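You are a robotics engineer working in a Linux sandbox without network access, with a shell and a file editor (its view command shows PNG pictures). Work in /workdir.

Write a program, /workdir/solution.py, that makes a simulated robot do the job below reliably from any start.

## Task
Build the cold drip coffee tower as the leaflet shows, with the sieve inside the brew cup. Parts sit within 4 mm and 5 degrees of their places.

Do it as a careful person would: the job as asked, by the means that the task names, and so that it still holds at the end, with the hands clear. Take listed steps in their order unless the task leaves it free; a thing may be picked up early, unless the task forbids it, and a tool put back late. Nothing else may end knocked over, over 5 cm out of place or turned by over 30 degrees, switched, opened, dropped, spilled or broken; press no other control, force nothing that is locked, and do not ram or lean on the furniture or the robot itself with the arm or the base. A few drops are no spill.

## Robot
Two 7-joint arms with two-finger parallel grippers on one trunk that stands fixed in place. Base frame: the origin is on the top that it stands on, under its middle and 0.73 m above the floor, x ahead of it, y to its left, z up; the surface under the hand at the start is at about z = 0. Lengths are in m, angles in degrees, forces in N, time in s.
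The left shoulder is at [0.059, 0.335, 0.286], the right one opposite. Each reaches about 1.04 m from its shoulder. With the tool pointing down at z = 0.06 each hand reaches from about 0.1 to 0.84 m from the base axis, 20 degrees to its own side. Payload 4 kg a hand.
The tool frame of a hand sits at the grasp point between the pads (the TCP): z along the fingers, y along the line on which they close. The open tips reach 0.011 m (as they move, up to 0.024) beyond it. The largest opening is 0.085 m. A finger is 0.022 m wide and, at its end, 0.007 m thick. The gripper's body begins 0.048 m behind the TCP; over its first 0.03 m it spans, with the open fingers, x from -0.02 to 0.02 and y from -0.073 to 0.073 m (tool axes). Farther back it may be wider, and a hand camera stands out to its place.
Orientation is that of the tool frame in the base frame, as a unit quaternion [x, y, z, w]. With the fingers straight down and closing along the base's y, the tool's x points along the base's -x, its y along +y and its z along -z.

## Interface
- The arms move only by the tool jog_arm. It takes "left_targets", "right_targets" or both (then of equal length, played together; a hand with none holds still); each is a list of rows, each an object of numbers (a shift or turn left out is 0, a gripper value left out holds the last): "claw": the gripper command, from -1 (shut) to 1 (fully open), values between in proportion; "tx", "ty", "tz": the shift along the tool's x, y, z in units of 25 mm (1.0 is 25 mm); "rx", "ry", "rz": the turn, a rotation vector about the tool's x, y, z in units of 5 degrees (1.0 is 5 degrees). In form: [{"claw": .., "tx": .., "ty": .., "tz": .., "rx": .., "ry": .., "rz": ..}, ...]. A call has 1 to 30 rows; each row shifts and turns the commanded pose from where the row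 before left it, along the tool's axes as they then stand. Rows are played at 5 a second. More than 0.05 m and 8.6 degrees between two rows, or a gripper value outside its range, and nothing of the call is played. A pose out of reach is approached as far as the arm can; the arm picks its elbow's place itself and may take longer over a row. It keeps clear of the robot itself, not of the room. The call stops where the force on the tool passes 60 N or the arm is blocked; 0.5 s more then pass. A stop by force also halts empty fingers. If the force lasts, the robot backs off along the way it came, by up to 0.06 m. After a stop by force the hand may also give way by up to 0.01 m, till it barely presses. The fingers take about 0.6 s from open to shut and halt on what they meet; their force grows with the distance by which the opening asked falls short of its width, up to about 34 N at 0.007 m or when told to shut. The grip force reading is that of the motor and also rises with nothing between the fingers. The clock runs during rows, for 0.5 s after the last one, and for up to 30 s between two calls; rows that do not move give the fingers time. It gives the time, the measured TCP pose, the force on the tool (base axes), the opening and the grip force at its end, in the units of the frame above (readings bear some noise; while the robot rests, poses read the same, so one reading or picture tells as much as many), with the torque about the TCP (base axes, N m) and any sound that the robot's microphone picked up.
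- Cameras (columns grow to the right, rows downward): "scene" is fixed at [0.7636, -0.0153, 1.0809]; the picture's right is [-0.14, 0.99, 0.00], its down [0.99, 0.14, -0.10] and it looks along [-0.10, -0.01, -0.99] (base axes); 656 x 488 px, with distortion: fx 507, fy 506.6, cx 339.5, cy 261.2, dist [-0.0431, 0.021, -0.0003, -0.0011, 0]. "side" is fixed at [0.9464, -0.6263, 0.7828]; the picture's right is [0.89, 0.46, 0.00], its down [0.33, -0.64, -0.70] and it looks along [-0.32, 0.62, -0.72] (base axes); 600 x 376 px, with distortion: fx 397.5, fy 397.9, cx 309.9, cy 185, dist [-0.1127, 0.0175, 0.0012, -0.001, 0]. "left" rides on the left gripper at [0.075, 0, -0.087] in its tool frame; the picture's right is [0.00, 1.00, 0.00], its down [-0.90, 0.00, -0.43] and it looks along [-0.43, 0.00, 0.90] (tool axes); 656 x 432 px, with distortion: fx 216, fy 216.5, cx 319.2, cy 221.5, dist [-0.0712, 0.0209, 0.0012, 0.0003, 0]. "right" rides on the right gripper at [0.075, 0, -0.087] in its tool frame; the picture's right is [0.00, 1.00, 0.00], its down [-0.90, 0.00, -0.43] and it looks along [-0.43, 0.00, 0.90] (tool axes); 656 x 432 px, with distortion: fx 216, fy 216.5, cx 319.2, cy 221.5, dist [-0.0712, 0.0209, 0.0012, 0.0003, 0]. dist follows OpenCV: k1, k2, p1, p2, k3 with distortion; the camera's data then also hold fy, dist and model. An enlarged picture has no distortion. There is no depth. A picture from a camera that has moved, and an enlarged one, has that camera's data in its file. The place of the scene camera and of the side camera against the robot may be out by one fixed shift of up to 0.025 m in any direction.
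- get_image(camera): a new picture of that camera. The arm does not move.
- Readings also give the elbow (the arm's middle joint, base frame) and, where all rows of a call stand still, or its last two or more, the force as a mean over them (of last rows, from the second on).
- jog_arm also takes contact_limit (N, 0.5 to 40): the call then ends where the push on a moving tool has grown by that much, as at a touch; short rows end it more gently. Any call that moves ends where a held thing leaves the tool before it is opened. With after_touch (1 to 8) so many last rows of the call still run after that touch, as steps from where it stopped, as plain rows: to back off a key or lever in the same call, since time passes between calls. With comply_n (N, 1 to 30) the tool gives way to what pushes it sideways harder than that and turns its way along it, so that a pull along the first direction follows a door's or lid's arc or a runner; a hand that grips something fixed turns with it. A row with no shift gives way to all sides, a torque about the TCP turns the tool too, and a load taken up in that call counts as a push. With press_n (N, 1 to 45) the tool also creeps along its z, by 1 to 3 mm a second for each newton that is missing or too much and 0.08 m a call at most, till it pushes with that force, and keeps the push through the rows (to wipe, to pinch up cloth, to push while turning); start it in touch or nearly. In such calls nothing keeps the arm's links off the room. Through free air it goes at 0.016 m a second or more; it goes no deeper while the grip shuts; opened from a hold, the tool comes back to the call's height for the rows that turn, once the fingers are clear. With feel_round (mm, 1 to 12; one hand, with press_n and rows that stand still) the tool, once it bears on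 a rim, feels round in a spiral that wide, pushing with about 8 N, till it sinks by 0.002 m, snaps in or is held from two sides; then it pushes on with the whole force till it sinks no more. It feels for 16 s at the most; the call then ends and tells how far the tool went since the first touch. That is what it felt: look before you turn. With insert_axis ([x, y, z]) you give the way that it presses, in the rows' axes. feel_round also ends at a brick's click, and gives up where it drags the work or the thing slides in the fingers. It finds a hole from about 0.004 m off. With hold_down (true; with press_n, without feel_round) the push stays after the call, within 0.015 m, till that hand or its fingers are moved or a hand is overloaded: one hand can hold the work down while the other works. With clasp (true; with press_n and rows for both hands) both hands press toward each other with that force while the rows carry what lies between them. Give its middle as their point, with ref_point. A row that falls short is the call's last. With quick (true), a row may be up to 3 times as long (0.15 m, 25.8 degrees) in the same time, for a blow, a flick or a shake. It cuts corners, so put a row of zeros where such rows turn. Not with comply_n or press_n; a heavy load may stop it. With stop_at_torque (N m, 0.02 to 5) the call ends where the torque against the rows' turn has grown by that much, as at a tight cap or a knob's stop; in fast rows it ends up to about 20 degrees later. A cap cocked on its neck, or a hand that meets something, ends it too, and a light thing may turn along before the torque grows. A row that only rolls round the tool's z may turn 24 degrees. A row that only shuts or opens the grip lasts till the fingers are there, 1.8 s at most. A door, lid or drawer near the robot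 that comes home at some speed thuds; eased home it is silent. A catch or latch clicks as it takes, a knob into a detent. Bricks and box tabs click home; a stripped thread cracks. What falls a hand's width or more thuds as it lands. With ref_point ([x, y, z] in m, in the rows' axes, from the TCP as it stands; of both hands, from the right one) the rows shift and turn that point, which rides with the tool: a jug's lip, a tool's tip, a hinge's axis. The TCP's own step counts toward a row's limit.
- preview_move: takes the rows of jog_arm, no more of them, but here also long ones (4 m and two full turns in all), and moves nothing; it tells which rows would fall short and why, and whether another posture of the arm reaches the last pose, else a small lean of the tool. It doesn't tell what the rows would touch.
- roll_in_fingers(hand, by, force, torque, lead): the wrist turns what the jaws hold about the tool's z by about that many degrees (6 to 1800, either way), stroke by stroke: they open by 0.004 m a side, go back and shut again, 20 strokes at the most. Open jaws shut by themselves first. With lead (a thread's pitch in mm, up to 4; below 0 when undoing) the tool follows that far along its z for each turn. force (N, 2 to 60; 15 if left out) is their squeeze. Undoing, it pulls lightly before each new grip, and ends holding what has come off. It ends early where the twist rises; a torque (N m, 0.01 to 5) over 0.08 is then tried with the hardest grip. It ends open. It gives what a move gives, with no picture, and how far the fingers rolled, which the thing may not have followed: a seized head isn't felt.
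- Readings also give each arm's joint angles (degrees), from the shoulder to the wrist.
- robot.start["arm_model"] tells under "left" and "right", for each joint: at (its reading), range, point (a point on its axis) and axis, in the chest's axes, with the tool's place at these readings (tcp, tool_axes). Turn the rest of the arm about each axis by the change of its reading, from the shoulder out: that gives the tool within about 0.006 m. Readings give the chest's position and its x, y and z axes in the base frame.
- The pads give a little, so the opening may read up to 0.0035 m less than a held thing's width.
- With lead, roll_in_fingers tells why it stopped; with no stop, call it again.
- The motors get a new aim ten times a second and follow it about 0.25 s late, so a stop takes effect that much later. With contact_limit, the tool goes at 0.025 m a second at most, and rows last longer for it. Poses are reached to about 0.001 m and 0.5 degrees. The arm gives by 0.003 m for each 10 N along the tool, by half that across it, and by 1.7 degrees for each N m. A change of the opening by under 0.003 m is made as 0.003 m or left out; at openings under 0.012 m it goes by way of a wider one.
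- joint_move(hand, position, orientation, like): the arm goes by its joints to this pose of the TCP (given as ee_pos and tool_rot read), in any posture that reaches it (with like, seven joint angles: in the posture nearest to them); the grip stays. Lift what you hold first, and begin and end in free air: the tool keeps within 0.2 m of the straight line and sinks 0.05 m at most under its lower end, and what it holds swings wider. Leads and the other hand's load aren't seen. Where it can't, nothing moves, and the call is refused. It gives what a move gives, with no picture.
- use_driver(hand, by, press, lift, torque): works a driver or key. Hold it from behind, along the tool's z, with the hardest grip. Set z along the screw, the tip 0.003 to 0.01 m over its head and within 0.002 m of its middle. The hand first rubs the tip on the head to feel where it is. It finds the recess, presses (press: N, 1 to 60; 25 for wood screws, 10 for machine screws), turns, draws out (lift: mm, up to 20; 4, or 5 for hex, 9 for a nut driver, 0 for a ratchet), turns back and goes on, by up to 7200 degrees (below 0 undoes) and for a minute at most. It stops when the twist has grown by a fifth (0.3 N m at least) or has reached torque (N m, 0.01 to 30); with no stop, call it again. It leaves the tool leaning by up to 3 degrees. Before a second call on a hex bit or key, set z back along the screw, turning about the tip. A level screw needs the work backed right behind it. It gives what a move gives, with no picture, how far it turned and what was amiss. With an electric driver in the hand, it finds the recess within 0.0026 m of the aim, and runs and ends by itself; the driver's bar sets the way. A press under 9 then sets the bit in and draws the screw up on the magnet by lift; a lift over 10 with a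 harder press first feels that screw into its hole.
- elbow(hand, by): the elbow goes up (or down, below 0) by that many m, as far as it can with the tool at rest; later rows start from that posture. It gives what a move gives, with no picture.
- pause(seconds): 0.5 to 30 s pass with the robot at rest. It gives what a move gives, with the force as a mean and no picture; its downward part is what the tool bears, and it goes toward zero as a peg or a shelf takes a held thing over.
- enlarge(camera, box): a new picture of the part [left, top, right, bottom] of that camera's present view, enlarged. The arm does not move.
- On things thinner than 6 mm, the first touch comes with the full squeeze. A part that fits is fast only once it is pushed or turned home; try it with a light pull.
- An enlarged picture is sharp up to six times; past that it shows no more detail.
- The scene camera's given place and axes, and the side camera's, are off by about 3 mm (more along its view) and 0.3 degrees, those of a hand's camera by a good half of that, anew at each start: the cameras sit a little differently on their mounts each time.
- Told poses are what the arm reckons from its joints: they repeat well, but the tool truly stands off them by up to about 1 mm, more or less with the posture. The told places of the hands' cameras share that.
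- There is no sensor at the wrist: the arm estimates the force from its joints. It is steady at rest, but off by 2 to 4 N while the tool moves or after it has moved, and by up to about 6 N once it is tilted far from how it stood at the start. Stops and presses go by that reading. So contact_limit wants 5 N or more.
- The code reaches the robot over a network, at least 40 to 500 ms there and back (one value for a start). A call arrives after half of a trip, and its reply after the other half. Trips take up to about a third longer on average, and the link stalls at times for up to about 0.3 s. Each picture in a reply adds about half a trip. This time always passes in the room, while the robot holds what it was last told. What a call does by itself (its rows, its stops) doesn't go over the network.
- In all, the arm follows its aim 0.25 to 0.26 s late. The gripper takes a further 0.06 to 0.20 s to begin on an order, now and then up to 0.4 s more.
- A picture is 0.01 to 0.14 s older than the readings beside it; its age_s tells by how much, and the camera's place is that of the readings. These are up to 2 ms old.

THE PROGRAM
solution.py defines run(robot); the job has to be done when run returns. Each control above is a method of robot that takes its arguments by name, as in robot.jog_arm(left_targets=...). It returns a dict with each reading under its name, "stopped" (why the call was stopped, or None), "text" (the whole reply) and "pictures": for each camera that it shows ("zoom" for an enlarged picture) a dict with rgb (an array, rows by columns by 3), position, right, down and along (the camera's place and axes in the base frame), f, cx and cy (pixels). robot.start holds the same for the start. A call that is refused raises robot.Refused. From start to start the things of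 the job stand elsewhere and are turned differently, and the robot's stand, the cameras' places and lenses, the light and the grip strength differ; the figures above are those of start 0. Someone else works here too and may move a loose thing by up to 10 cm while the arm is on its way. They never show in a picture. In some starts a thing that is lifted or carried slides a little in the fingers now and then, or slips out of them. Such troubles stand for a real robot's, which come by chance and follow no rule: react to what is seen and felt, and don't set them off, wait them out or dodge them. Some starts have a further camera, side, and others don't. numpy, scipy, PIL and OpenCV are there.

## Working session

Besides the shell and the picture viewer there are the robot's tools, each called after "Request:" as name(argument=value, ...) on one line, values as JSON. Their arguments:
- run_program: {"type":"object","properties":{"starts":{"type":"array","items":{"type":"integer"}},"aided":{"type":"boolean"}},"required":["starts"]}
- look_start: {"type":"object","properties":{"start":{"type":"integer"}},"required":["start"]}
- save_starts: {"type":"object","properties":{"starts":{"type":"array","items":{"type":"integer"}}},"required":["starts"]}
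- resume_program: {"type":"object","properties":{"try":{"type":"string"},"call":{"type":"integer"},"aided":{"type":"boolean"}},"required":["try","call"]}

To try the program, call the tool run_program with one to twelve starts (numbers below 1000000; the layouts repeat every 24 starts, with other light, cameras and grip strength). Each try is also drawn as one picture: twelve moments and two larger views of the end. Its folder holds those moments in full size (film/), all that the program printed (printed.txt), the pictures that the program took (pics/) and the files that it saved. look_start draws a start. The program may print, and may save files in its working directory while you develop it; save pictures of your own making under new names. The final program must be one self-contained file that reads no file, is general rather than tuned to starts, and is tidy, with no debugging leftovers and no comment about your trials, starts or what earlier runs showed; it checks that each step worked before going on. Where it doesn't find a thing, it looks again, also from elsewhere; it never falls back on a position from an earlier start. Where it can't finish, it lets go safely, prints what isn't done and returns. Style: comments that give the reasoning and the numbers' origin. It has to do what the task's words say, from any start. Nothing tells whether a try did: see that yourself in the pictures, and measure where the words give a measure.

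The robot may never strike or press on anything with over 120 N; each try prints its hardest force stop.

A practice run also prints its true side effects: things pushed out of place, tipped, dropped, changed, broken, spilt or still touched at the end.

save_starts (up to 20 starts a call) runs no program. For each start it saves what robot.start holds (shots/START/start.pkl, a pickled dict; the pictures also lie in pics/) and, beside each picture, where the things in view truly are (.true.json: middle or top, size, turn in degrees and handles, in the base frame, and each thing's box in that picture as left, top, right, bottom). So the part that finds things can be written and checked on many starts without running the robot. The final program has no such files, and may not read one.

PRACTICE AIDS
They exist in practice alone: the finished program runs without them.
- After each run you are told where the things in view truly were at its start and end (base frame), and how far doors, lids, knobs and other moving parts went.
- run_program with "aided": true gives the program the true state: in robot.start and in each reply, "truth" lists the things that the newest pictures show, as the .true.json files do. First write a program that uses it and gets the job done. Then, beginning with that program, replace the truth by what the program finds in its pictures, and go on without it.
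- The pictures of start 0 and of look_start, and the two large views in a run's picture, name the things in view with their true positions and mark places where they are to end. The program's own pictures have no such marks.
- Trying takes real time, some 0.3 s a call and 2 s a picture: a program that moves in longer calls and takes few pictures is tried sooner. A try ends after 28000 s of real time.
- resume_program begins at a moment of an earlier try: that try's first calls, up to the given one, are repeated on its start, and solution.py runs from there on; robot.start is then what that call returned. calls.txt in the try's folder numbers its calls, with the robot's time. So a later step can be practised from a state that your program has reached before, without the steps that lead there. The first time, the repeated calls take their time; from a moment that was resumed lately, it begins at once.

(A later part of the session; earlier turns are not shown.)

```bash
cd /workdir; ls; wc -l src/*.py; cat src/a_head.py src/b_shapes.py
```

```text
__pycache__
bench.py
cal9.pkl
dev
devlib.py
fitm.py
meas1.py
mk.sh
mont.py
old
pics
runs
shots
showpk.py
sl.py
solution.py
src
start0
sum.py
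sum2.py
sz.py
t1.py
t10.py
t11.py
t12.py
t2.py
t3.py
t4.py
t5.py
t6.py
t7.py
t8.py
t9.py
  110 src/a_head.py
  177 src/b_shapes.py
  368 src/c_vision.py
  182 src/d_arm.py
  145 src/e_table.py
  186 src/f_plan.py
  427 src/g_job.py
 1595 total
"""Builds the cold drip coffee tower."""
import functools
import itertools

import cv2
import numpy as np
from scipy.spatial.transform import Rotation

MM = 0.001
DEG = np.pi / 180
UP = np.array([0.0, 0.0, 1.0])
HANDS = ("left", "right")


class Trouble(Exception):
    """A step did not work."""


# ---------------------------------------------------------------- geometry

def norm(v):
    return np.linalg.norm(v, axis=-1)


def dot(a, b):
    return np.sum(a * b, -1)


def unit(v):
    v = np.asarray(v, float)
    return v / np.maximum(norm(v), 1e-12)[..., None]


def turn(vector):
    """The matrix of a rotation vector (radians)."""
    return Rotation.from_rotvec(vector).as_matrix()


def turn_between(a, b):
    """The rotation vector, in the axes of a, that takes orientation a to b."""
    return Rotation.from_matrix(np.swapaxes(a, -1, -2) @ b).as_rotvec()


def angle(a, b):
    return np.arccos(np.clip(dot(unit(a), unit(b)), -1, 1))


def swing(a, b):
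    """The shortest rotation vector that takes direction a to b."""
    return unit(np.cross(a, b)) * angle(a, b)


def frame_on(axis, hint=(1.0, 0.0, 0.0)):
    """A frame with its z along axis and its x as near to hint as it can be."""
    z = unit(axis)
    x = np.asarray(hint, float) - z * (z @ hint)
    x = unit(x if norm(x) > 1e-3 else np.cross(z, (0.3, 0.9, 0.1)))
    return np.stack([x, np.cross(z, x), z], 1)


def around(count, start=0.0):
    """So many unit vectors evenly round the z axis."""
    t = start + np.arange(count) * 2 * np.pi / count
    return np.stack([np.cos(t), np.sin(t), 0 * t], 1)


class Pose:
    """A place p and an orientation R, or a whole stack of them; a * b is b as seen from a's parent."""

    def __init__(self, p, R=np.eye(3)):
        p, R = np.array(p, float), np.array(R, float)
        stack = np.broadcast_shapes(p.shape[:-1], R.shape[:-2])
        self.p, self.R = np.broadcast_to(p, stack + (3,)), np.broadcast_to(R, stack + (3, 3))

    def __mul__(self, other):
        return Pose(self.p + np.einsum("...ij,...j->...i", self.R, other.p), self.R @ other.R)

    def __getitem__(self, index):
        return Pose(self.p[index], self.R[index])

    @property
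    def axis(self):
        return self.R[..., 2]

    def inverse(self):
        return Pose(-self.R.T @ self.p, self.R.T)

    def at(self, local):
        return np.asarray(local) @ np.swapaxes(self.R, -1, -2) + (self.p if self.p.ndim == 1 else self.p[:, None])

    def local(self, points):
        return (np.asarray(points) - self.p) @ self.R

    def shifted(self, by):
        return Pose(self.p + by, self.R)

    def raised_to(self, z):
        return self.shifted(UP * (z - self.p[2]))

    def twisted(self, twist, about):
        """Turned about that point by the rotation vector twist[3:], then shifted by twist[:3]."""
        R = turn(twist[3:])
        return Pose(about + R @ (self.p - about) + twist[:3], R @ self.R)


def spins(count):
    """So many turns evenly round the z axis."""
    return Pose(np.zeros(3), turn(np.outer(np.arange(count) * 2 * np.pi / count, UP)))


# ---------------------------------------------------------------- the parts

class Shape:
    """A turned part. All figures are given in mm, with z = 0 at the part's lower end.

    outline: its (r, z) section, counter-clockwise.
    paint:   (colour, r, z) of spots on the outline that tell it from other round things.
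    grips:   (width, z0, z1) of the stretches that the pads may hold.
    faint:   corners of the outline that show no edge to be trusted.
    opaque:  the sections that block the view, where part of it is glass.
    holes:   radius of the three post holes on the pitch circle.
    """
    CELL, BORDER = 0.5 * MM, 50 * MM

    def __init__(self, name, outline, paint=(), grips=(), faint=(), opaque=None, holes=None):
        self.name = name
        self.outline = np.array(outline, float) * MM
        self.paint = [(colour, r * MM, z * MM) for colour, r, z in paint]
        self.grips = np.array(grips, float).reshape(-1, 3) * MM
        self.corners = [corner for corner, raw in zip(self.outline, outline) if raw[0] > 0 and raw not in faint]
        self.holes = holes and holes * MM
        self.turns = 3 if holes else 24  # how many ways round its axis it may be taken or set
        self.radius, self.height = self.outline.max(0)
        self.bound = np.hypot(self.radius, self.height / 2)
        self.sides = list(zip(self.outline, np.roll(self.outline, -1, 0)))
        self.walls = MM * np.array([(a, b) for section in opaque or [outline]
                                    for a, b in zip(section, section[1:] + section[:1]) if a[0] or b[0]], float)
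        section = np.zeros((int((self.height + 2 * self.BORDER) / self.CELL),
                            int((self.radius + self.BORDER) / self.CELL)), np.uint8)
        cv2.fillPoly(section, [np.round((self.outline + (0, self.BORDER)) / self.CELL).astype(np.int32)], 1)
        self.gaps = self.CELL * (cv2.distanceTransform(1 - section, cv2.DIST_L2, 5)
                                 - cv2.distanceTransform(section, cv2.DIST_L2, 5))
        self.skin = np.concatenate([r * around(max(6, int(2 * np.pi * r / (8 * MM)))) + UP * z for a, b in self.sides
                                    for r, z in np.linspace(a, b, 1 + int(norm(b - a) / (8 * MM)), endpoint=False)])

    def gap(self, points):
        """The distance of points (part frame) from the part: below 0 inside, and not told beyond BORDER."""
        rows = np.clip((points[..., 2] + self.BORDER) / self.CELL + 0.5, 0, self.gaps.shape[0] - 1)
        columns = np.minimum(np.hypot(points[..., 0], points[..., 1]) / self.CELL + 0.5, self.gaps.shape[1] - 1)
        return self.gaps[rows.astype(int), columns.astype(int)]

    def blocks(self, points, eye):
        """Which points (part frame) the part hides from the eye."""
        hidden = np.zeros(len(points), bool)
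        way = unit(eye - points)
        near = norm(np.cross(UP * self.height / 2 - points, way)) < self.bound
        p, d = points[near].T[..., None], way[near].T[..., None]
        # Each wall lies on the cone dz * r = level + dr * z, which a ray meets at the roots of a quadratic.
        (r0, z0), (dr, dz) = self.walls[:, 0].T, (self.walls[:, 1] - self.walls[:, 0]).T
        level = dz * r0 + dr * (p[2] - z0)
        a = dz ** 2 * (d[0] ** 2 + d[1] ** 2) - (dr * d[2]) ** 2 + 1e-30
        b = dz ** 2 * (p[0] * d[0] + p[1] * d[1]) - dr * d[2] * level
        c = dz ** 2 * (p[0] ** 2 + p[1] ** 2) - level ** 2
        for sign in (-1, 1):
            t = (sign * np.sqrt(np.maximum(b * b - a * c, 0)) - b) / a
            q = p + t * d
            r, z = np.hypot(q[0], q[1]) - r0, q[2] - z0
            along, across = (r * dr + z * dz) / (dr ** 2 + dz ** 2), (r * dz - z * dr) / np.hypot(dr, dz)
            hidden[near] |= ((t > 0.3 * MM) & (along > 0) & (along < 1) & (np.abs(across) < 0.005 * MM)).any(1)
        return hidden

    def edges(self, eye, spacing):
        """Points and tangents (part frame) along the creases and side outlines, as they lie for that eye."""
        points, tangents = [], []
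        circles = [(r, UP * z) for r, z in self.corners]
        if self.holes:
            faces = [z for r, z in self.outline if r == self.radius]
            face = max(faces) if eye[2] > 0 else min(faces)
            circles += [(self.holes, PITCH * way + UP * face) for way in around(3)]
        for r, centre in circles:
            ways = around(int(np.clip(2 * np.pi * r / spacing, 8, 100)))
            points.append(centre + r * ways)
            tangents.append(np.cross(UP, ways))
        distance, bearing = np.hypot(eye[0], eye[1]), np.arctan2(eye[1], eye[0])
        for (r0, z0), (r1, z1) in self.sides:
            if z1 - z0 < 2 * MM:
                continue
            # The outline lies where the wall's normal is square to the line of sight.
            cosine = (r0 + (r1 - r0) / (z1 - z0) * (eye[2] - z0)) / max(distance, 1e-6)
            if abs(cosine) >= 1:
                continue
            for side in (-1, 1):
                way = around(1, bearing + side * np.arccos(cosine))[0]
                a, b = r0 * way + UP * z0, r1 * way + UP * z1
                count = int(np.clip(norm(np.cross(b - a, unit(eye - a))) / spacing, 1, 40))
                points.append(a + (b - a) * ((np.arange(count) + 0.5) / count)[:, None])
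                tangents.append(np.tile(unit(b - a), (count, 1)))
        return np.concatenate(points), np.concatenate(tangents)

    def resting(self, middle, axis, level):
        """The pose with the middle over that point and the lowest corner on that level."""
        pose = Pose(np.asarray(middle) - unit(axis) * self.height / 2, frame_on(axis))
        lowest = np.min(self.outline[:, 1] * pose.axis[2] - self.outline[:, 0] * np.hypot(*pose.axis[:2]))
        return pose.shifted(UP * (level - lowest - pose.p[2]))


# The sizes were measured on enlarged pictures of the parts.
PITCH = 60 * MM  # radius of the circle on which the three posts stand
BASE = Shape("base", [(0, 0), (80, 0), (80, 20), (37.2, 20), (37.2, 25), (34.4, 25), (31.4, 22), (31.4, 20), (0, 20)],
             [("dark", 50, 20), ("dark", 72, 20), ("dark", 15, 20)], faint=[(80, 0), (31.4, 22)], holes=6.4)
CARAFE = Shape("carafe", [(0, 0), (27.5, 0), (30, 3), (30, 50.5), (23, 66.5), (23, 82), (19, 82), (19, 66.5), (0, 66.5)],
               [("black", 21, 82)], [(46, 66.5, 82), (60, 3, 50.5)], faint=[(27.5, 0), (30, 3)],
               opaque=[[(19, 66.5), (23, 66.5), (23, 82), (19, 82)]])
LONG_POST = Shape("long post", [(0, 0), (4, 0), (6, 3), (6, 14), (11, 14), (11, 130), (4.9, 130), (4.9, 146),
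                                (2.7, 152), (0, 152)],
                  [("light", 11, 40), ("light", 11, 75), ("light", 11, 110), ("light", 9, 130)], [(22, 14, 130)],
                  faint=[(6, 3), (4.9, 146)])
# The flat pad in a ring's hole bears on its two edges, which makes the rim 2.3 mm wider to hold.
RING = Shape("ring", [(26.8, 0), (78, 0), (78, 9), (26.8, 9)], [("dark", 36, 9), ("dark", 72, 9)], [(53.5, 0, 9)],
             holes=5.6)
CUP = Shape("cup", [(0, 0), (24.3, 0), (26, 2), (26, 32), (32, 32), (32, 36), (26, 36), (26, 60), (24, 60), (23, 59),
                    (23, 4.5), (0, 4.5)],
            [("grey", 29, 36), ("grey", 25, 60), ("grey", 12, 4.5)], [(52, 36, 60)], faint=[(24.3, 0), (23, 59)])
SIEVE = Shape("sieve", [(0, 0), (21.3, 0), (22, 0.8), (22, 3.6), (20, 4), (3, 4), (3, 31.5), (7, 31.5), (7, 42), (6, 44),
                        (0, 44)],
              [("grey", 19, 4), ("grey", 12, 4), ("brass", 3, 44)], [(14, 31.5, 43)], faint=[(21.3, 0), (7, 42)])
DISH = Shape("dish", [(0, 0), (22.5, 0), (22.5, 7), (27, 7), (27, 22), (25, 22), (23, 20), (23, 11.6), (0, 11.6)],
             [("grey", 26, 22), ("grey", 4, 11.6), ("grey", 21, 11.6)], [(54, 7, 22)], faint=[(22.5, 0), (23, 20)])
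SHORT_POST = Shape("short post", [(0, 15), (5.2, 15), (5.2, 2), (6.7, 0), (11, 0), (11, 85), (4.5, 85), (4.5, 94),
                                  (2.5, 99), (0, 99)],
                   [("dark", 11, 20), ("dark", 11, 45), ("dark", 11, 70), ("dark", 9, 85)], [(22, 0, 85)],
                   faint=[(5.2, 15), (5.2, 2), (4.5, 94)])
RESERVOIR = Shape("reservoir", [(0, 0), (3, 0), (5, 5), (5, 16), (24, 16), (26, 20), (26, 29), (30, 29), (30, 104),
                                (27, 104), (27, 33), (0, 33)],
                  [("blue", 30, 40), ("blue", 30, 60), ("blue", 30, 80), ("blue", 14, 33)], [(60, 33, 104)],
                  faint=[(5, 5), (26, 20), (27, 33)],
                  opaque=[[(0, 0), (3, 0), (5, 5), (5, 16), (24, 16), (26, 20), (26, 29), (30, 29), (30, 33), (0, 33)]])
LID = Shape("lid", [(3.5, 0), (24.7, 0), (26.5, 2.5), (26.5, 7), (30, 7), (30, 19), (5.6, 19), (3.5, 16.5)],
            [("light", 11, 19), ("light", 24, 19), ("light", 11, 0), ("light", 21, 0)], [(60, 7, 19)], faint=[(26.5, 2.5)])
ROD = Shape("rod", [(0, 0), (1, 0), (3, 6), (3, 81), (8, 81), (8, 97), (0, 97)],
            [("brass", 4, 97), ("light", 8, 89)], [(16, 81, 97)], faint=[(1, 0), (3, 6)])
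STAND = Shape("stand", [(17, 0), (30, 0), (30, 17), (17, 17)], [("light", 24, 17)])
# What the parts are laid out on counts only as something to keep off, so these sizes are rounded up.
RACK = Shape("rack", [(0, 0), (32, 0), (32, 14.5), (0, 14.5)])
BLOCK = Shape("block", [(0, 0), (22, 0), (22, 30), (0, 30)])
BARS = Shape("bars", [(31, 0), (73, 0), (73, 9), (31, 9)])


class Thing:
    """A shape at a pose."""

    def __init__(self, shape, pose):
        self.shape, self.pose = shape, pose

    @property
    def middle(self):
        return self.pose.at(UP * self.shape.height / 2)

    @property
    def skin(self):
        return self.pose.at(self.shape.skin)

    def box(self, margin):
        """The low and high corners of a box round the thing."""
        axis = self.pose.axis
        half = np.abs(axis) * self.shape.height / 2 + np.sqrt(np.maximum(1 - axis ** 2, 0)) * self.shape.radius + margin
        return self.middle - half, self.middle + half

    def surroundings(self, margin):
        """The thing's outside, pushed out by the margin."""
        skin = self.skin
        return skin + margin * unit(skin - self.middle)

    @property
    def upright(self):
        return angle(self.pose.axis, UP) < 8 * DEG

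    def gap(self, points):
        return self.shape.gap(self.pose.local(points))

    def blocks(self, points, eye):
        return self.shape.blocks(self.pose.local(points), self.pose.local(eye))

    def twisted(self, twist, about):
        return Thing(self.shape, self.pose.twisted(twist, about))
```

```bash
cd /workdir; cat src/c_vision.py
```

```text
# ---------------------------------------------------------------- seeing

DIRECTIONS = 8  # an edge's direction is told in steps of 22.5 degrees
MAT = 8 * MM  # about the level of the mat's top; the hands' cameras measure it
COLOURS = ("dark", "light", "grey", "brass", "blue", "black")


class Camera:
    """What is learnt about one camera: how it sits off its told place, and the mat's colour in it."""

    def __init__(self, robot, name):
        self.robot, self.name, self.lens = robot, name, robot.start["pictures"][name]
        self.size = np.array(self.lens["rgb"].shape[1::-1])
        self.error = np.zeros(6)  # shift and turn in the camera's own axes
        self.offset = np.zeros(3)  # shift in the base axes
        self.mat = None

    def look(self, eye=None, points=None, hands=()):
        """A view that frames the points from the camera's told pose, or the whole picture."""
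        low, high = np.zeros(2), self.size
        if points is not None:
            q = eye.local(points)
            rays = np.clip(q[:, :2] / np.maximum(q[:, 2:], 0.02), -2, 2)
            square = dot(rays, rays)[:, None]
            k1, k2 = self.lens.get("dist", (0, 0))[:2]
            pixels = rays * (1 + k1 * square + k2 * square ** 2) * self.lens["f"] + (self.lens["cx"], self.lens["cy"])
            low, high = np.clip(pixels.min(0), 0, self.size), np.clip(pixels.max(0), 0, self.size)
            # Past six times there is no more detail, and a square frame keeps the scale moderate.
            half = np.minimum(max(np.max(high - low), self.size[0] / 6), self.size) / 2
            middle = np.clip((low + high) / 2, half, self.size - half)
            low, high = middle - half, middle + half
        box = [int(value) for value in (*low, *high)]
        return View(self.robot.enlarge(camera=self.name, box=box)["pictures"]["zoom"], self, hands)


class View:
    """An enlarged picture, which has no distortion, with the hands that may stand in front of things in it."""

    def __init__(self, picture, camera, hands=()):
        self.camera, self.hands = camera, list(hands)
        self.told = camera_pose(picture)
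        self.shift = np.zeros(3)  # what this one picture is off by
        self.f, self.centre = picture["f"], np.array([picture["cx"], picture["cy"]])
        self.rgb = np.asarray(picture["rgb"], np.float32) / 255
        self.size = np.array(self.rgb.shape[1::-1])
        # The root evens out the contrast between the dark and the bright parts.
        self.tone = cv2.GaussianBlur(np.sqrt(self.rgb + 0.01), (0, 0), 0.8)
        self.layers_at = {}

    @property
    def pose(self):
        error = self.camera.error
        return (self.told * Pose(error[:3], turn(error[3:]))).shifted(self.camera.offset + self.shift)

    def project(self, points):
        q = self.pose.local(points)
        return q[..., :2] / np.maximum(q[..., 2:], 1e-3) * self.f + self.centre

    def slopes(self, points, about):
        """Pixels that each point moves for a shift along each base axis and a turn about that point: N x 2 x 6."""
        pose = self.pose
        q = pose.local(points)
        depth = np.maximum(q[:, 2], 1e-3)[:, None, None]
        shifts = self.f / depth * (pose.R.T[None, :2] - q[:, :2, None] / depth * pose.R[:, 2])
        return np.concatenate([shifts, np.cross((points - about)[:, None], shifts)], 2)

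    def scale(self, point):
        """Pixels per metre at that point."""
        return self.f / np.maximum(self.pose.local(point)[..., 2], 0.03)

    def on_level(self, pixels, z):
        """Where the rays through these pixels meet the level z."""
        pose = self.pose
        rays = np.c_[(pixels - self.centre) / self.f, np.ones(len(pixels))] @ pose.R.T
        return pose.p + rays * ((z - pose.p[2]) / np.minimum(rays[:, 2], -1e-3))[:, None]

    def frames(self, points):
        pixels = self.project(points)
        return np.all((pixels > 3) & (pixels < self.size - 4), -1)

    def shows(self, points, blockers=()):
        return self.frames(points) & in_sight(points, self.pose.p, list(blockers) + self.hands)

    def marks(self, things, others, spacing):
        """Points and tangents along the visible edges of the things, so many pixels apart, or less on thin ones."""
        points, tangents = [], []
        for thing in things:
            step = min(spacing / self.scale(thing.middle), thing.shape.radius / 4)
            own = thing.shape.edges(thing.pose.local(self.pose.p), step)
            points.append(thing.pose.at(own[0]))
            tangents.append(own[1] @ thing.pose.R.T)
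        points, tangents = np.concatenate(points), np.concatenate(tangents)
        seen = self.shows(points, list(things) + list(others))
        return points[seen], tangents[seen]

    def normals(self, points, tangents):
        along = unit(np.einsum("nij,nj->ni", self.slopes(points, points)[..., :3], tangents))
        return along[:, ::-1] * (1, -1)

    def layers(self, shrink):
        """Maps from 0 to 1, made so many times smaller: one for each edge direction, then one for each colour."""
        if shrink not in self.layers_at:
            tone, rgb = (cv2.resize(image, None, fx=1 / shrink, fy=1 / shrink, interpolation=cv2.INTER_AREA)
                         for image in (self.tone, self.rgb))
            gx, gy = (cv2.Sobel(tone, cv2.CV_32F, *order) / 8 for order in ((1, 0), (0, 1)))
            c, s = (gx * gx - gy * gy).mean(2), 2 * (gx * gy).mean(2)
            power = np.hypot(c, s) + 1e-12
            strength = power / (power + (0.006 + 3 * np.median(power) ** 0.5) ** 2)
            maps = []
            for twice in np.arange(DIRECTIONS) * 2 * np.pi / DIRECTIONS:
                facing = np.maximum((c * np.cos(twice) + s * np.sin(twice)) / power, 0)
                maps.append(cv2.GaussianBlur((strength * facing ** 2).astype(np.float32), (0, 0), 0.7))
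            # A blank border takes the points that a shift moves out of the picture.
            maps = np.stack(maps + colour_maps(rgb, self.camera.mat))
            self.layers_at[shrink] = np.pad(maps, ((0, 0), (1, 1), (1, 1)))
        return self.layers_at[shrink]

    def nearest_edges(self, pixels, normals, reach):
        """How many normals' lengths away the best edge within reach lies, and how clear it is, from 0 to 1."""
        if len(pixels) == 0:
            return np.zeros(0), np.zeros(0)
        offsets = np.arange(-reach - 1, reach + 1.01, 0.5)
        line = pixels[:, None] + offsets[None, :, None] * normals[:, None]
        across = 0
        for side in (-1.2, 0, 1.2):
            at = (line + side * normals[:, None, ::-1] * (1, -1)).astype(np.float32)
            across = across + cv2.remap(self.tone, at[..., 0], at[..., 1], cv2.INTER_LINEAR,
                                        borderMode=cv2.BORDER_REPLICATE) / 3
        slope = np.sqrt(((across[:, 2:] - across[:, :-2]) ** 2).mean(2))
        before, here, after = slope[:, :-2], slope[:, 1:-1], slope[:, 2:]
        grain = 0.004 + 2 * np.percentile(slope, 10)
        clear = here ** 2 / (here ** 2 + grain ** 2) * ((here > before) & (here >= after))
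        best = np.argmax(clear * np.sqrt(here) * np.exp(-(offsets[2:-2] / reach) ** 2 * 1.5), 1)
        pick = np.arange(len(pixels)), best
        bend = np.minimum(before[pick] - 2 * here[pick] + after[pick], -1e-9)
        return offsets[2:-2][best] + np.clip(0.25 * (before[pick] - after[pick]) / bend, -0.25, 0.25), clear[pick]

    def misses(self, points, tangents, about, reach):
        """For edge points: the steps to the real edge, their slopes for a twist, and a weight that spares outliers.

        A step is a pixel, or 0.3 mm where that is more: no size here is known more closely.
        """
        normals = self.normals(points, tangents)
        step = np.maximum(self.scale(points) * 0.3 * MM, 1)[:, None]
        miss, clear = self.nearest_edges(self.project(points), normals * step, reach)
        slopes = np.einsum("ni,nij->nj", normals / step, self.slopes(points, about))
        return miss, slopes, clear * np.maximum(1 - (miss / reach) ** 2, 0) ** 2


def in_sight(points, eye, blockers):
    seen = np.ones(len(points), bool)
    for blocker in blockers:
        seen[seen] = ~blocker.blocks(points[seen], eye)
    return seen


def camera_pose(picture):
    axes = np.stack([picture[key] for key in ("right", "down", "along")], 1)
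    return Pose(picture["position"], Rotation.from_matrix(axes).as_matrix())


def tints(rgb):
    """Log ratios of red and of blue to green, and log brightness: the first two hardly change with the light's strength."""
    logs = np.log(rgb + 0.03)
    return logs[..., 0] - logs[..., 1], logs[..., 2] - logs[..., 1], logs.max(-1)


def find_mat(view):
    """The mat's colour, and points all over it. It is the one large, pale green thing within the arms' reach."""
    rgb = cv2.GaussianBlur(view.rgb, (0, 0), 1.5)
    points = view.on_level(np.argwhere(np.ones(rgb.shape[:2]))[:, ::-1], MAT).reshape(rgb.shape)
    red, blue, bright = tints(rgb)
    # A warm or cold light trades red for blue and leaves their sum alone: -0.16 on the mat, 0 on grey. Wood is redder.
    green = (red + blue < -0.08) & (red < 0.05) & (blue < 0) & (bright > np.log(0.25))
    green &= (np.abs(points[..., 0] - 0.6) < 0.35) & (np.abs(points[..., 1]) < 0.75)
    green = cv2.morphologyEx(green.astype(np.uint8), cv2.MORPH_OPEN, np.ones((3, 3)))
    count, labels, stats, _ = cv2.connectedComponentsWithStats(green)
    if count < 2:
        raise Trouble("the mat is not in sight")
    areas = stats[1:, cv2.CC_STAT_AREA]
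    mat = np.isin(labels, 1 + np.flatnonzero(areas > 0.15 * areas.max()))
    return np.median(rgb[mat], 0), points[mat]


def colour_maps(rgb, mat):
    """How much each pixel looks like each of COLOURS, taken against the mat so that cast and exposure drop out."""
    def above(value, limit, width):
        return np.clip((value - limit) / width + 0.5, 0, 1)

    red, blue, bright = (here - there for here, there in zip(tints(cv2.GaussianBlur(rgb, (0, 0), 0.6)), tints(mat)))
    # Measured (warm, pink): steel and china (-0.04, 0.16), light wood (0.3 to 0.8, 0.05), dark wood (0.1 to 0.6, 0.25).
    warm, pink = red - blue, red + blue
    dim = above(-bright, 0.45, 0.4)
    light = above(warm, 0.17, 0.12) * above(-pink, -0.17, 0.08)
    grey = above(pink, 0.08, 0.06) * above(-np.abs(warm + 0.03), -0.13, 0.1) * above(bright, -0.9, 0.3)
    maps = dict(dark=np.maximum(above(pink, 0.16, 0.06) * above(warm, 0.04, 0.08), above(warm, 0.1, 0.12) * dim),
                light=light, grey=grey, brass=np.maximum(light, grey), blue=above(-warm, 0.17, 0.16), black=dim)
    return [maps[name].astype(np.float32) for name in COLOURS]


class Template:
    """What things at about these poses look like in one view, to be scored at many twists."""

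    def __init__(self, view, things, others, blur, coloured=False):
        about = things[0].middle
        shrink = max(1.0, round(2 * blur * view.scale(about)) / 2)
        self.layers = view.layers(shrink)
        points, tangents = view.marks(things, others, 3 * shrink)
        normals = view.normals(points, tangents)
        self.layer = np.round(np.arctan2(normals[:, 1], normals[:, 0]) / np.pi * DIRECTIONS).astype(int) % DIRECTIONS
        self.count = len(points)
        if coloured:
            paint = things[0].shape.paint
            spots = things[0].pose.at(np.concatenate([r * around(10) + UP * z for _, r, z in paint]))
            colours = np.repeat([DIRECTIONS + COLOURS.index(colour) for colour, _, _ in paint], 10)
            seen = view.shows(spots, [*things, *others])
            points, self.layer = np.r_[points, spots[seen]], np.r_[self.layer, colours[seen]]
        # The points as (column, row, 1) times their depth, which a small twist changes in proportion.
        lens = np.r_[np.c_[np.eye(2) * view.f, view.centre + 0.5 + shrink] / shrink, [UP]] @ view.pose.R.T
        self.points = (lens @ (points - view.pose.p).T).astype(np.float32)
        self.slopes = np.concatenate(np.broadcast_arrays(lens[:, None], np.cross(points - about, lens[:, None])), 2)

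    def shares(self, twists):
        """For each twist, from 0 to 1: the share of the edges that are there, and how well the colours suit."""
        x, y, depth = self.points[:, None] + twists.astype(np.float32) @ np.swapaxes(self.slopes, 1, 2).astype(np.float32)
        height, width = self.layers.shape[1:]
        values = self.layers[self.layer, np.clip(y / depth, 0, height - 1).astype(np.int32),
                             np.clip(x / depth, 0, width - 1).astype(np.int32)]
        colours = values[:, self.count:].mean(1) if len(self.layer) > self.count else np.ones(len(twists))
        return values[:, :self.count].sum(1) / max(self.count, 12), 0.3 + 0.7 * colours

    def scores(self, twists):
        return np.concatenate([np.prod(self.shares(twists[first:first + 4000]), 0) for first in range(0, len(twists), 4000)])


def spans(shift, lean=(0, 0, 0), R=np.eye(3)):
    """Twists as columns: shifts (mm) along the axes of R and turns (degrees) about them, less those that are 0."""
    sizes = np.r_[np.multiply(shift, MM), np.multiply(lean, DEG)]
    return (np.kron(np.eye(2), R) * sizes)[:, sizes > 0]


def leeway(thing, shift, lean, spin=0):
    """Shifts along the base axes, leans across the thing's axis, and a spin about it if it has holes to show one."""
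    return np.c_[spans(shift), spans((0, 0, 0), (lean, lean, spin if thing.shape.holes else 0), thing.pose.R)]


def lattice(free, step, size, most=np.inf):
    """Twists up to each column of free, spaced so that a thing of that size moves by step from one to the next."""
    lengths = norm(free[:3].T) + size * norm(free[3:].T)
    counts = np.minimum(np.round(lengths / step), most).astype(int)
    lines = [np.arange(-count, count + 1) * step / length for count, length in zip(counts, lengths)]
    return np.stack(np.meshgrid(*lines), -1).reshape(-1, len(lines)) @ free.T


def peaks(views, things, others, free, coloured=False, count=1):
    """The things, moved together to each of the best few matches within free, sought from coarse to fine."""
    size = things[0].shape.bound

    def apart(twists):
        return norm(twists[:, :3]) + size * norm(twists[:, 3:])

    def rate(templates, twists):  # of equal matches the nearest wins
        return sum(template.scores(twists) * template.count ** 0.5 for template in templates) - 1e-3 * apart(twists)

    coarse = min(2.4 * MM, size / 18, apart(free.T).max() / 3)
    while np.prod(2 * np.round(apart(free.T) / coarse) + 1) > 30000:
        coarse *= 1.1
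    twists = lattice(free, coarse, size)
    scores = rate([Template(view, things, others, coarse, coloured) for view in views], twists)
    for _ in range(count):
        best = twists[np.argmax(scores)]
        scores[apart(twists - best) < 3.5 * coarse] = -1
        found, blur = things, coarse
        while True:
            found = [thing.twisted(best, found[0].middle) for thing in found]
            if blur < 0.7 * MM:
                break
            blur *= 0.6
            templates = [Template(view, found, others, blur, coloured) for view in views]
            best, steps = np.zeros(6), lattice(free, blur, size, 1)
            for _ in range(3):
                best = best + steps[np.argmax(rate(templates, best + steps))]
        yield found


def search(views, things, others, free):
    return next(peaks(views, things, others, free))


def spun(views, things, others):
    """The things, turned together about the first one's axis to where its three holes match best."""
    first = things[0]
    options = [[thing.twisted(np.r_[0, 0, 0, first.pose.axis * spin * DEG], first.middle) for thing in things]
               for spin in range(-60, 60, 2)]
    return max(options, key=lambda option: sum(Template(view, option, others, MM).scores(np.zeros((1, 6)))[0] for view in views))


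def refine(views, things, others, free, reaches=(4, 3, 2, 2)):
    """The twist about the first thing's middle that lays the edges on those seen. free's columns are likely twists."""
    about = things[0].middle
    marks = [view.marks(things, others, 5) for view in views]
    amounts = np.zeros(free.shape[1])
    for reach in reaches:
        move = Pose(np.zeros(3)).twisted(free @ amounts, about)
        normal, right = np.eye(len(amounts)), -amounts
        for view, (points, tangents) in zip(views, marks):
            miss, slopes, weights = view.misses(move.at(points), tangents @ move.R.T, about, reach)
            weighted = (slopes @ free).T * discounted(weights)
            normal, right = normal + weighted @ slopes @ free, right + weighted @ miss
        amounts = amounts + np.linalg.solve(normal, right)
    return free @ amounts


def discounted(weights):
    """Points along one outline err together, so a view counts as 30 independent points of 0.5 px at the most."""
    return weights * min(1, 30 / max(weights.sum(), 1)) / 0.5 ** 2


def agreement(views, things, others):
    """The share of the visible edges that are found where they should be."""
    found = np.concatenate([view.misses(*view.marks(things, others, 5), things[0].middle, 2.5)[2] for view in views])
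    return found.sum() / max(len(found), 25)


def locate(views, thing, others, coarse, fine, coloured=False, count=3):
    """The thing as it fits the views best, sought within coarse and then fitted within fine, and its agreement.

    Where the pictures do not clearly speak for another pose, it is taken to be about where it was expected.
    """
    fits = []
    for start, in [[thing], *peaks(views, [thing], others, coarse, coloured, count)]:
        found = start.twisted(refine(views, [start], others, fine), start.middle)
        fits.append((found, agreement(views, [found], others)))
    return max(fits, key=lambda fit: fit[1] + 0.04 * (fit is fits[0]))


def calibrate(views, thing, free):
    """Fits a hand camera's error, and the thing's pose, to views of it from several sides.

    The camera is told to within about 2 mm and 0.2 degrees, and the arm adds some tenths of a mm at each posture.
    """
    camera, about = views[0].camera, thing.middle
    mount, wobble = np.diag([2 * MM] * 3 + [0.2 * DEG] * 3), 0.3 * MM
    count = free.shape[1]
    amounts = np.zeros(count + 6 + 3 * len(views))
    for step, reach in enumerate((2, 5, 3, 2, 2)):
        now = thing.twisted(free @ amounts[:count], about)
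        normal, right = np.eye(len(amounts)), -amounts
        for index, view in enumerate(views):
            own = slice(count + 6 + 3 * index, count + 9 + 3 * index)
            view.shift = wobble * amounts[own]
            points, tangents = view.marks([now], (), 5)
            miss, slopes, weights = view.misses(points, tangents, about, reach)
            eye, shift = view.pose, slopes[:, :3]
            if step == 0:  # too far out as yet to tell which edge is which, so the match as a whole leads
                miss = shift @ (search([view], [now], (), spans((10, 10, 0)))[0].middle - now.middle)
                weights = np.ones(len(miss))
            rows = np.zeros((len(miss), len(amounts)))
            rows[:, :count] = slopes @ free
            rows[:, count:count + 6] = -np.c_[shift @ eye.R, np.cross(points - eye.p, shift) @ eye.R] @ mount
            rows[:, own] = -shift * wobble
            weighted = rows.T * discounted(weights)
            normal, right = normal + weighted @ rows, right + weighted @ miss
        amounts = amounts + np.linalg.solve(normal, right)
        camera.error = mount @ amounts[count:count + 6]
    return thing.twisted(free @ amounts[:count], about)
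```

```bash
cd /workdir; cat src/d_arm.py src/e_table.py
```

```text
# ---------------------------------------------------------------- the arms

DOWN = np.diag([-1.0, 1.0, -1.0])  # the tool pointing straight down
WIDEST = 85 * MM


def fingertip(opening):
    """How far the fingertips stand beyond the TCP: 11 mm when open, 24 mm when shut, on links 57.5 mm long."""
    return 11 * MM + np.sqrt((57.5 * MM) ** 2 - (opening / 2 - 5.5 * MM) ** 2) - 44 * MM


@functools.cache
def hand_boxes(opening):
    """Low and high corners (tool frame) of boxes round the hand. The fingers' are tight, the others have 3 mm to spare."""
    half, end = opening / 2 / MM, fingertip(opening) / MM
    finger = [((-11, half, end - 37.5), (11, half + 7.5, end)),
              ((-7, half + 7.5, end - 37.5), (7, half + 13.5, end - 6)),
              ((-20, half, -48), (20, half + 33, end - 37.5)),
              ((-20, half, -48), (20, half / 2 + 52, end - 55))]
    other = [((x0, -y1, z0), (x1, -y0, z1)) for (x0, y0, z0), (x1, y1, z1) in finger]
    palm, wrist, camera = ((-23, -76, -95), (23, 76, -47)), ((-58, -50, -360), (50, 50, -88)), ((30, -30, -115), (97, 30, -76))
    return np.array(finger + other + [palm, wrist, camera]) * MM


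@functools.cache
def hand_skin(opening):
    """Points on the faces of those boxes, closest together on the smallest."""
    points = []
    for low, high in hand_boxes(opening):
        spacing = np.clip(np.prod(high - low) ** (1 / 3) / 4, 5 * MM, 18 * MM)
        lines = [np.linspace(a, b, 2 + int((b - a) / spacing)) for a, b in zip(low, high)]
        block = np.stack(np.meshgrid(*lines), -1).reshape(-1, 3)
        points.append(block[np.any(np.isclose(block, low) | np.isclose(block, high), 1)])
    return np.concatenate(points)


class Hand:
    """A hand at one moment, as something that hides things and is to be kept off."""

    def __init__(self, pose, opening):
        self.pose = pose
        boxes = hand_boxes(round(float(np.clip(opening, 0, WIDEST)), 3))
        self.low, self.high = boxes[:, 0] - 2 * MM, boxes[:, 1] + 2 * MM

    def blocks(self, points, eye):
        p, way = self.pose.local(points)[:, None], ((eye - points) @ self.pose.R)[:, None] + 1e-12
        crossings = np.sort([(self.low - p) / way, (self.high - p) / way], 0)
        enter, leave = crossings[0].max(-1), crossings[1].min(-1)
        # A box that the ray leaves only beyond the eye is the camera's own housing.
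        return np.any((enter < leave) & (leave > 0) & (leave < 1), 1)

    def gap(self, points):
        """The distance from a sausage that holds the whole hand and wrist."""
        q = self.pose.local(points)
        return norm(q - UP * np.clip(q[..., 2:], -0.3, -0.06)) - 0.11


class Arm:
    """One arm with its hand and camera. Its poses are the told ones plus the offset that the camera has shown."""

    def __init__(self, robot, name, readings):
        self.robot, self.name, self.readings = robot, name, readings
        self.side = 1 if name == "left" else -1
        self.camera = Camera(robot, name)
        self.mount = self.pose.inverse() * camera_pose(self.camera.lens)
        model = robot.start["arm_model"][name]
        chest = Pose(readings["chest position"], np.transpose(readings["chest axes"]))
        first, second, _, elbow, _, wrist, _, tcp = chest.at([*model["point"], model["tcp"]])
        self.shoulder = np.r_[first[:2], second[2]]
        self.upper, self.fore, self.beyond = norm(elbow - second), norm(wrist - elbow), norm(tcp - wrist)
        self.load = None  # the thing held,
        self.in_hand = None  # its pose in the tool frame,
        self.held_width = None  # and the opening read on it

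    @property
    def pose(self):
        return Pose(self.readings[self.name + "_ee_pos"] + self.camera.offset,
                    Rotation.from_quat(self.readings[self.name + "_tool_rot"]).as_matrix())

    @property
    def opening(self):
        return self.readings[self.name + "_gripper_width"]

    @property
    def hand(self):
        return Hand(self.pose, self.opening)

    @property
    def skin(self):
        """Points on the hand and its load, in the tool frame."""
        skin = hand_skin(round(float(np.clip(self.opening, 0, WIDEST)), 3))
        return np.r_[skin, self.in_hand.at(self.load.shape.skin)] if self.load else skin

    def look(self, points, hands=()):
        return self.camera.look(self.pose * self.mount, points, [self.hand, *hands])

    def wrist_line(self, tool):
        """The distance and way from the shoulder to the wrist, and the ways up and to the left across that line."""
        line = tool.p - tool.axis * self.beyond - self.shoulder
        way = unit(line)
        high = unit(UP - way * way[..., 2:])
        return norm(line), way, high, np.cross(high, way)

    def posture(self, tool):
        """The wrist's distance and its three angles at these tool poses, with the elbow swung out as far as now."""
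        _, _, high, left = self.wrist_line(self.pose)
        elbow = self.readings[self.name + "_elbow"] - self.shoulder
        swivel = np.arctan2(elbow @ left, elbow @ high)
        reach, way, high, left = self.wrist_line(tool)
        bulge = np.cos(swivel) * high + np.sin(swivel) * left
        cosine = np.clip((self.fore ** 2 - self.upper ** 2 + reach ** 2) / (2 * reach * self.fore), -1, 1)[..., None]
        forearm, hinge = cosine * way - np.sqrt(1 - cosine ** 2) * bulge, np.cross(bulge, way)
        sweep = np.arctan2(dot(tool.axis, hinge), dot(tool.axis, np.cross(hinge, forearm)))
        roll = np.arctan2(-dot(forearm, tool.R[..., 1]), dot(forearm, tool.R[..., 0]))
        return reach, sweep, angle(forearm, tool.axis), roll

    def strain(self, tool):
        """0 where the arm is at ease and 1 where plans end; the joints' limits and the straight wrist lie at 1.5 or more."""
        reach, sweep, bend, roll = self.posture(tool)
        longest = self.upper + self.fore
        return np.max([0 * reach, (reach - longest + 0.075) / 0.05, (0.36 - reach) / 0.06, (np.abs(sweep) / DEG - 90) / 40,
                       (bend / DEG - 96) / 14, (35 - bend / DEG) / 15, (np.abs(roll) / DEG - 105) / 45], 0)

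    def line(self, a, b, stride, ease=False):
        """Poses from a straight to b, rolling the way round on which the last joint does not pass its stop."""
        lean = swing(a.axis, b.axis)
        roll = turn_between(turn(lean) @ a.R, b.R)[2]
        roll += 2 * np.pi * np.round((self.posture(b)[3] - self.posture(a)[3] - roll) / (2 * np.pi))
        steps = [1.0] * int(np.ceil(max(norm(b.p - a.p) / stride, np.hypot(norm(lean), roll) / (8 * DEG), 0.5)))
        if ease and len(steps) > 1:
            steps = [0.25, 0.6, *steps[1:], 0.6, 0.25]
        shares = (np.cumsum([0, *steps]) / sum(steps))[:, None]
        return Pose(a.p + shares * (b.p - a.p), turn(shares * lean) @ a.R @ turn(shares * roll * UP))

    def jog(self, rows, **options):
        """Plays the rows. Tells why they were stopped, if they were."""
        for first in range(0, len(rows), 30):
            self.readings.update(self.robot.jog_arm(**{self.name + "_targets": rows[first:first + 30]}, **options))
            if self.load:
                self.load.pose = self.pose * self.in_hand
                if self.opening < self.held_width - 6 * MM:
                    lost, self.load = self.load, None
                    raise Lost(lost, "slipped out of the fingers")
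            if self.readings["stopped"]:
                return self.readings["stopped"]
        return None

    def rows(self, goal, stride, ease):
        poses = self.line(self.pose, goal, stride, ease)
        shifts = np.einsum("ni,nij->nj", np.diff(poses.p, axis=0), poses.R[:-1]) / (25 * MM)
        turns = turn_between(poses.R[:-1], poses.R[1:]) / (5 * DEG)
        return [dict(zip(("tx", "ty", "tz", "rx", "ry", "rz"), map(float, row))) for row in np.c_[shifts, turns]]

    def move(self, goal, stride=40 * MM, within=6 * MM):
        """Goes straight through free air, and makes up what is left while that is more than within."""
        for _ in range(3):
            stopped = self.jog(self.rows(goal, stride, True) + [{}])
            if stopped:
                raise Trouble(f"the {self.name} arm was stopped: {stopped}")
            left = norm(self.pose.p - goal.p) + 0.08 * norm(turn_between(self.pose.R, goal.R))
            if left < within:
                return
        if left > within + 3 * MM:
            raise Trouble(f"the {self.name} arm does not reach {np.round(goal.p, 3)}")

    def feel(self, goal, stride):
        """Goes slowly and stops at a touch; 7 N is just over what the force reading may err by. Tells the way left."""
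        self.jog(self.rows(goal, stride, False), contact_limit=7)
        return norm(self.pose.p - goal.p)

    def grip(self, opening):
        self.jog([{"claw": float(np.clip(2 * opening / WIDEST - 1, -1, 1))}])


class Lost(Trouble):
    """A thing is no longer where it was thought to be."""

    def __init__(self, thing, why):
        super().__init__(f"the {thing.shape.name} {why}")
        self.thing = thing


# ---------------------------------------------------------------- what is where

KIT = [RING] * 2 + [RESERVOIR, CARAFE, CUP, DISH, LID, SIEVE] + [LONG_POST] * 3 + [SHORT_POST] * 3 + [ROD]
TILE = 120 * MM  # a part looks much the same anywhere within a square this wide
FALLEN = (0, 90, 180, 70, 110, 50, 25)  # the tilts at which a part is sought that does not stand, the likeliest first
SURE, LIKELY = 0.45, 0.3  # likeness at which a part counts as found anywhere, and where it is expected


def likeness(views, thing, others):
    colours = [Template(view, [thing], others, MM, True).shares(np.zeros((1, 6)))[1][0] for view in views]
    return agreement(views, [thing], others) * np.mean(colours)


def tiles(low, high):
    """The middles of the squares that cover a level rectangle."""
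    counts = np.ceil((high - low)[:2] / TILE).astype(int)
    lines = [(a + b) / 2 + TILE * (np.arange(count) - (count - 1) / 2) for a, b, count in zip(low, high, counts)]
    return [np.array([x, y, low[2]]) for x in lines[0] for y in lines[1]]


def best_view(views, point):
    return min(views, key=lambda view: np.max(np.abs(view.project(point) / view.size - 0.5)))


class Table:
    """The tower as far as it is built, the loose parts, and what they are laid out on."""

    def __init__(self):
        self.tower, self.loose, self.fixtures = [], [], []
        self.stand = None
        self.level = MAT

    def things(self, *without):
        return [thing for thing in self.tower + self.loose + self.fixtures if thing not in without]

    def missing(self):
        shapes = list(KIT)
        for thing in self.tower[1:] + self.loose:
            shapes.remove(thing.shape)
        return shapes

    def clearance(self, clouds, without=(), hand=None):
        """The least distance of each cloud of points from the things, the leaflet and another hand."""
        points = clouds.reshape(-1, 3)
        # The leaflet's board stands behind the mat, 0.13 m or more from the base's middle. It leans back, 0.27 m high.
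        ahead = points[:, 0] - (self.tower[0].pose.p[0] - 0.13)
        gaps = np.minimum(np.maximum((ahead + 0.5 * points[:, 2]) * 0.9, points[:, 2] - 0.28), Shape.BORDER)
        if hand:
            gaps = np.minimum(gaps, hand.gap(points))
        low, high = points.min(0), points.max(0)
        for thing in self.things(*without):
            first, last = thing.box(Shape.BORDER)
            if np.all(first < high) and np.all(last > low):
                near = np.flatnonzero((points[:, 2] < last[2]) & (points[:, 1] > first[1]) & (points[:, 1] < last[1]))
                gaps[near] = np.minimum(gaps[near], thing.gap(points[near]))
        return gaps.reshape(clouds.shape[:-1]).min(-1)

    def has_room(self, thing):
        """Whether the thing can be there, given the parts known; a fit may be some millimetres out."""
        skin = thing.skin
        return all(np.mean(other.gap(skin) < 1 * MM) < 0.15 and other.gap(thing.middle) > -3 * MM
                   and norm(other.middle - thing.middle) > 15 * MM for other in self.tower + self.loose)

    def confirm(self, views, things):
        """Follows the things where they have shifted a little. Returns those that should be in sight and are not."""
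        absent = []
        for thing in things:
            view, others = best_view(views, thing.middle), self.things(thing)
            if view.shows(thing.skin, others).mean() < 0.4 or view.frames(thing.skin).mean() < 0.9:
                continue
            found, _ = locate([view], thing, others, spans((7, 7, 0)), spans((2, 2, 1), (1, 1, 0)), True, 1)
            if likeness([view], found, others) < LIKELY:
                absent.append(thing)
            elif thing.upright:
                thing.pose = thing.pose.shifted((found.middle - thing.middle) * (1, 1, 0))
        return absent

    def guesses(self, shape, views, places, tilt):
        """The best rough matches of the shape, tilted so far in any direction, in the tiles round the places."""
        blur = 3 * MM if tilt else 2.5 * MM
        shifts = lattice(spans((TILE / 2 / MM, TILE / 2 / MM, 0)), blur, 0)
        sway = np.sin(tilt) * max(shape.height / 2, shape.radius)
        axes = around(1 + int(sway * np.pi / blur / 1.4)) * np.sin(tilt) + UP * np.cos(tilt)
        found = []
        for place in places:
            view = best_view(views, place)
            spots = place + shifts[:, :3] + UP * shape.radius
            colours = view.layers(2.0)[[DIRECTIONS + COLOURS.index(colour) for colour, _, _ in shape.paint]].max(0)
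            pixels = np.clip((view.project(spots) / 2).astype(int) + 1, 0, np.array(colours.shape[::-1]) - 1)
            if tilt and np.sum(in_sight(spots[colours[pixels[:, 1], pixels[:, 0]] > 0.5], view.pose.p, self.things())) < 5:
                continue
            for axis in axes:
                thing = Thing(shape, shape.resting(place, axis, self.level))
                scores = Template(view, [thing], (), blur, True).scores(shifts)
                for _ in range(3):
                    best = np.argmax(scores)
                    found.append((scores[best], Thing(shape, thing.pose.shifted(shifts[best, :3])), view))
                    scores[norm(shifts - shifts[best]) < 20 * MM] = 0
        return sorted(found, key=lambda guess: -guess[0])

    def find(self, shape, views, places, tilts=(0,)):
        """The best match of the shape that is not a part known already, with its likeness."""
        best, best_likeness = None, 0
        for tilt in tilts:
            tried = []
            for _, thing, view in self.guesses(shape, views, places, tilt * DEG):
                if any(norm(thing.middle - other.middle) < 12 * MM and angle(thing.pose.axis, other.pose.axis) < 25 * DEG
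                       for other in tried) or not self.has_room(thing):
                    continue
                tried.append(thing)
                others = self.tower + self.loose
                lean = 12 if 0 < tilt < 180 else 0
                fine = leeway(thing, (2, 2, 10 if lean or shape.holes else 2), lean / 3, 1)
                thing, _ = locate([view], thing, others, leeway(thing, (4, 4, 0), lean), fine, True, 1)
                if shape.holes:
                    thing, = spun([view], [thing], others)
                    thing = thing.twisted(refine([view], [thing], others, fine), thing.middle)
                value = likeness([view], thing, others)
                if value > best_likeness and self.has_room(thing):
                    best, best_likeness = thing, value
                if len(tried) == 6:
                    break
            if best_likeness > SURE + 0.1:
                break
        return best, best_likeness

    def gather(self, views, places, tilts=(0,)):
        """Looks for the missing parts, tilted as given. A ring cannot stand on its edge."""
        for shape in self.missing():
            thing, value = self.find(shape, views, places, [tilt for tilt in tilts if tilt <= 25 or not shape.holes])
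            if value > (SURE if len(tilts) == 1 else LIKELY):
                self.loose.append(thing)

    def note_fixtures(self, views, places):
        """What each part is first seen standing in or on stays there when the part is taken."""
        self.stand, value = self.find(STAND, views, places)
        if value < SURE:
            self.stand = None
        under = {LONG_POST: RACK, ROD: BLOCK, RING: BARS, RESERVOIR: None if self.stand else STAND}
        for thing in self.loose:
            if under.get(thing.shape) and thing.upright:
                self.fixtures.append(Thing(under[thing.shape], Pose(thing.pose.p).raised_to(self.level)))
        self.fixtures += [self.stand] if self.stand else []
```

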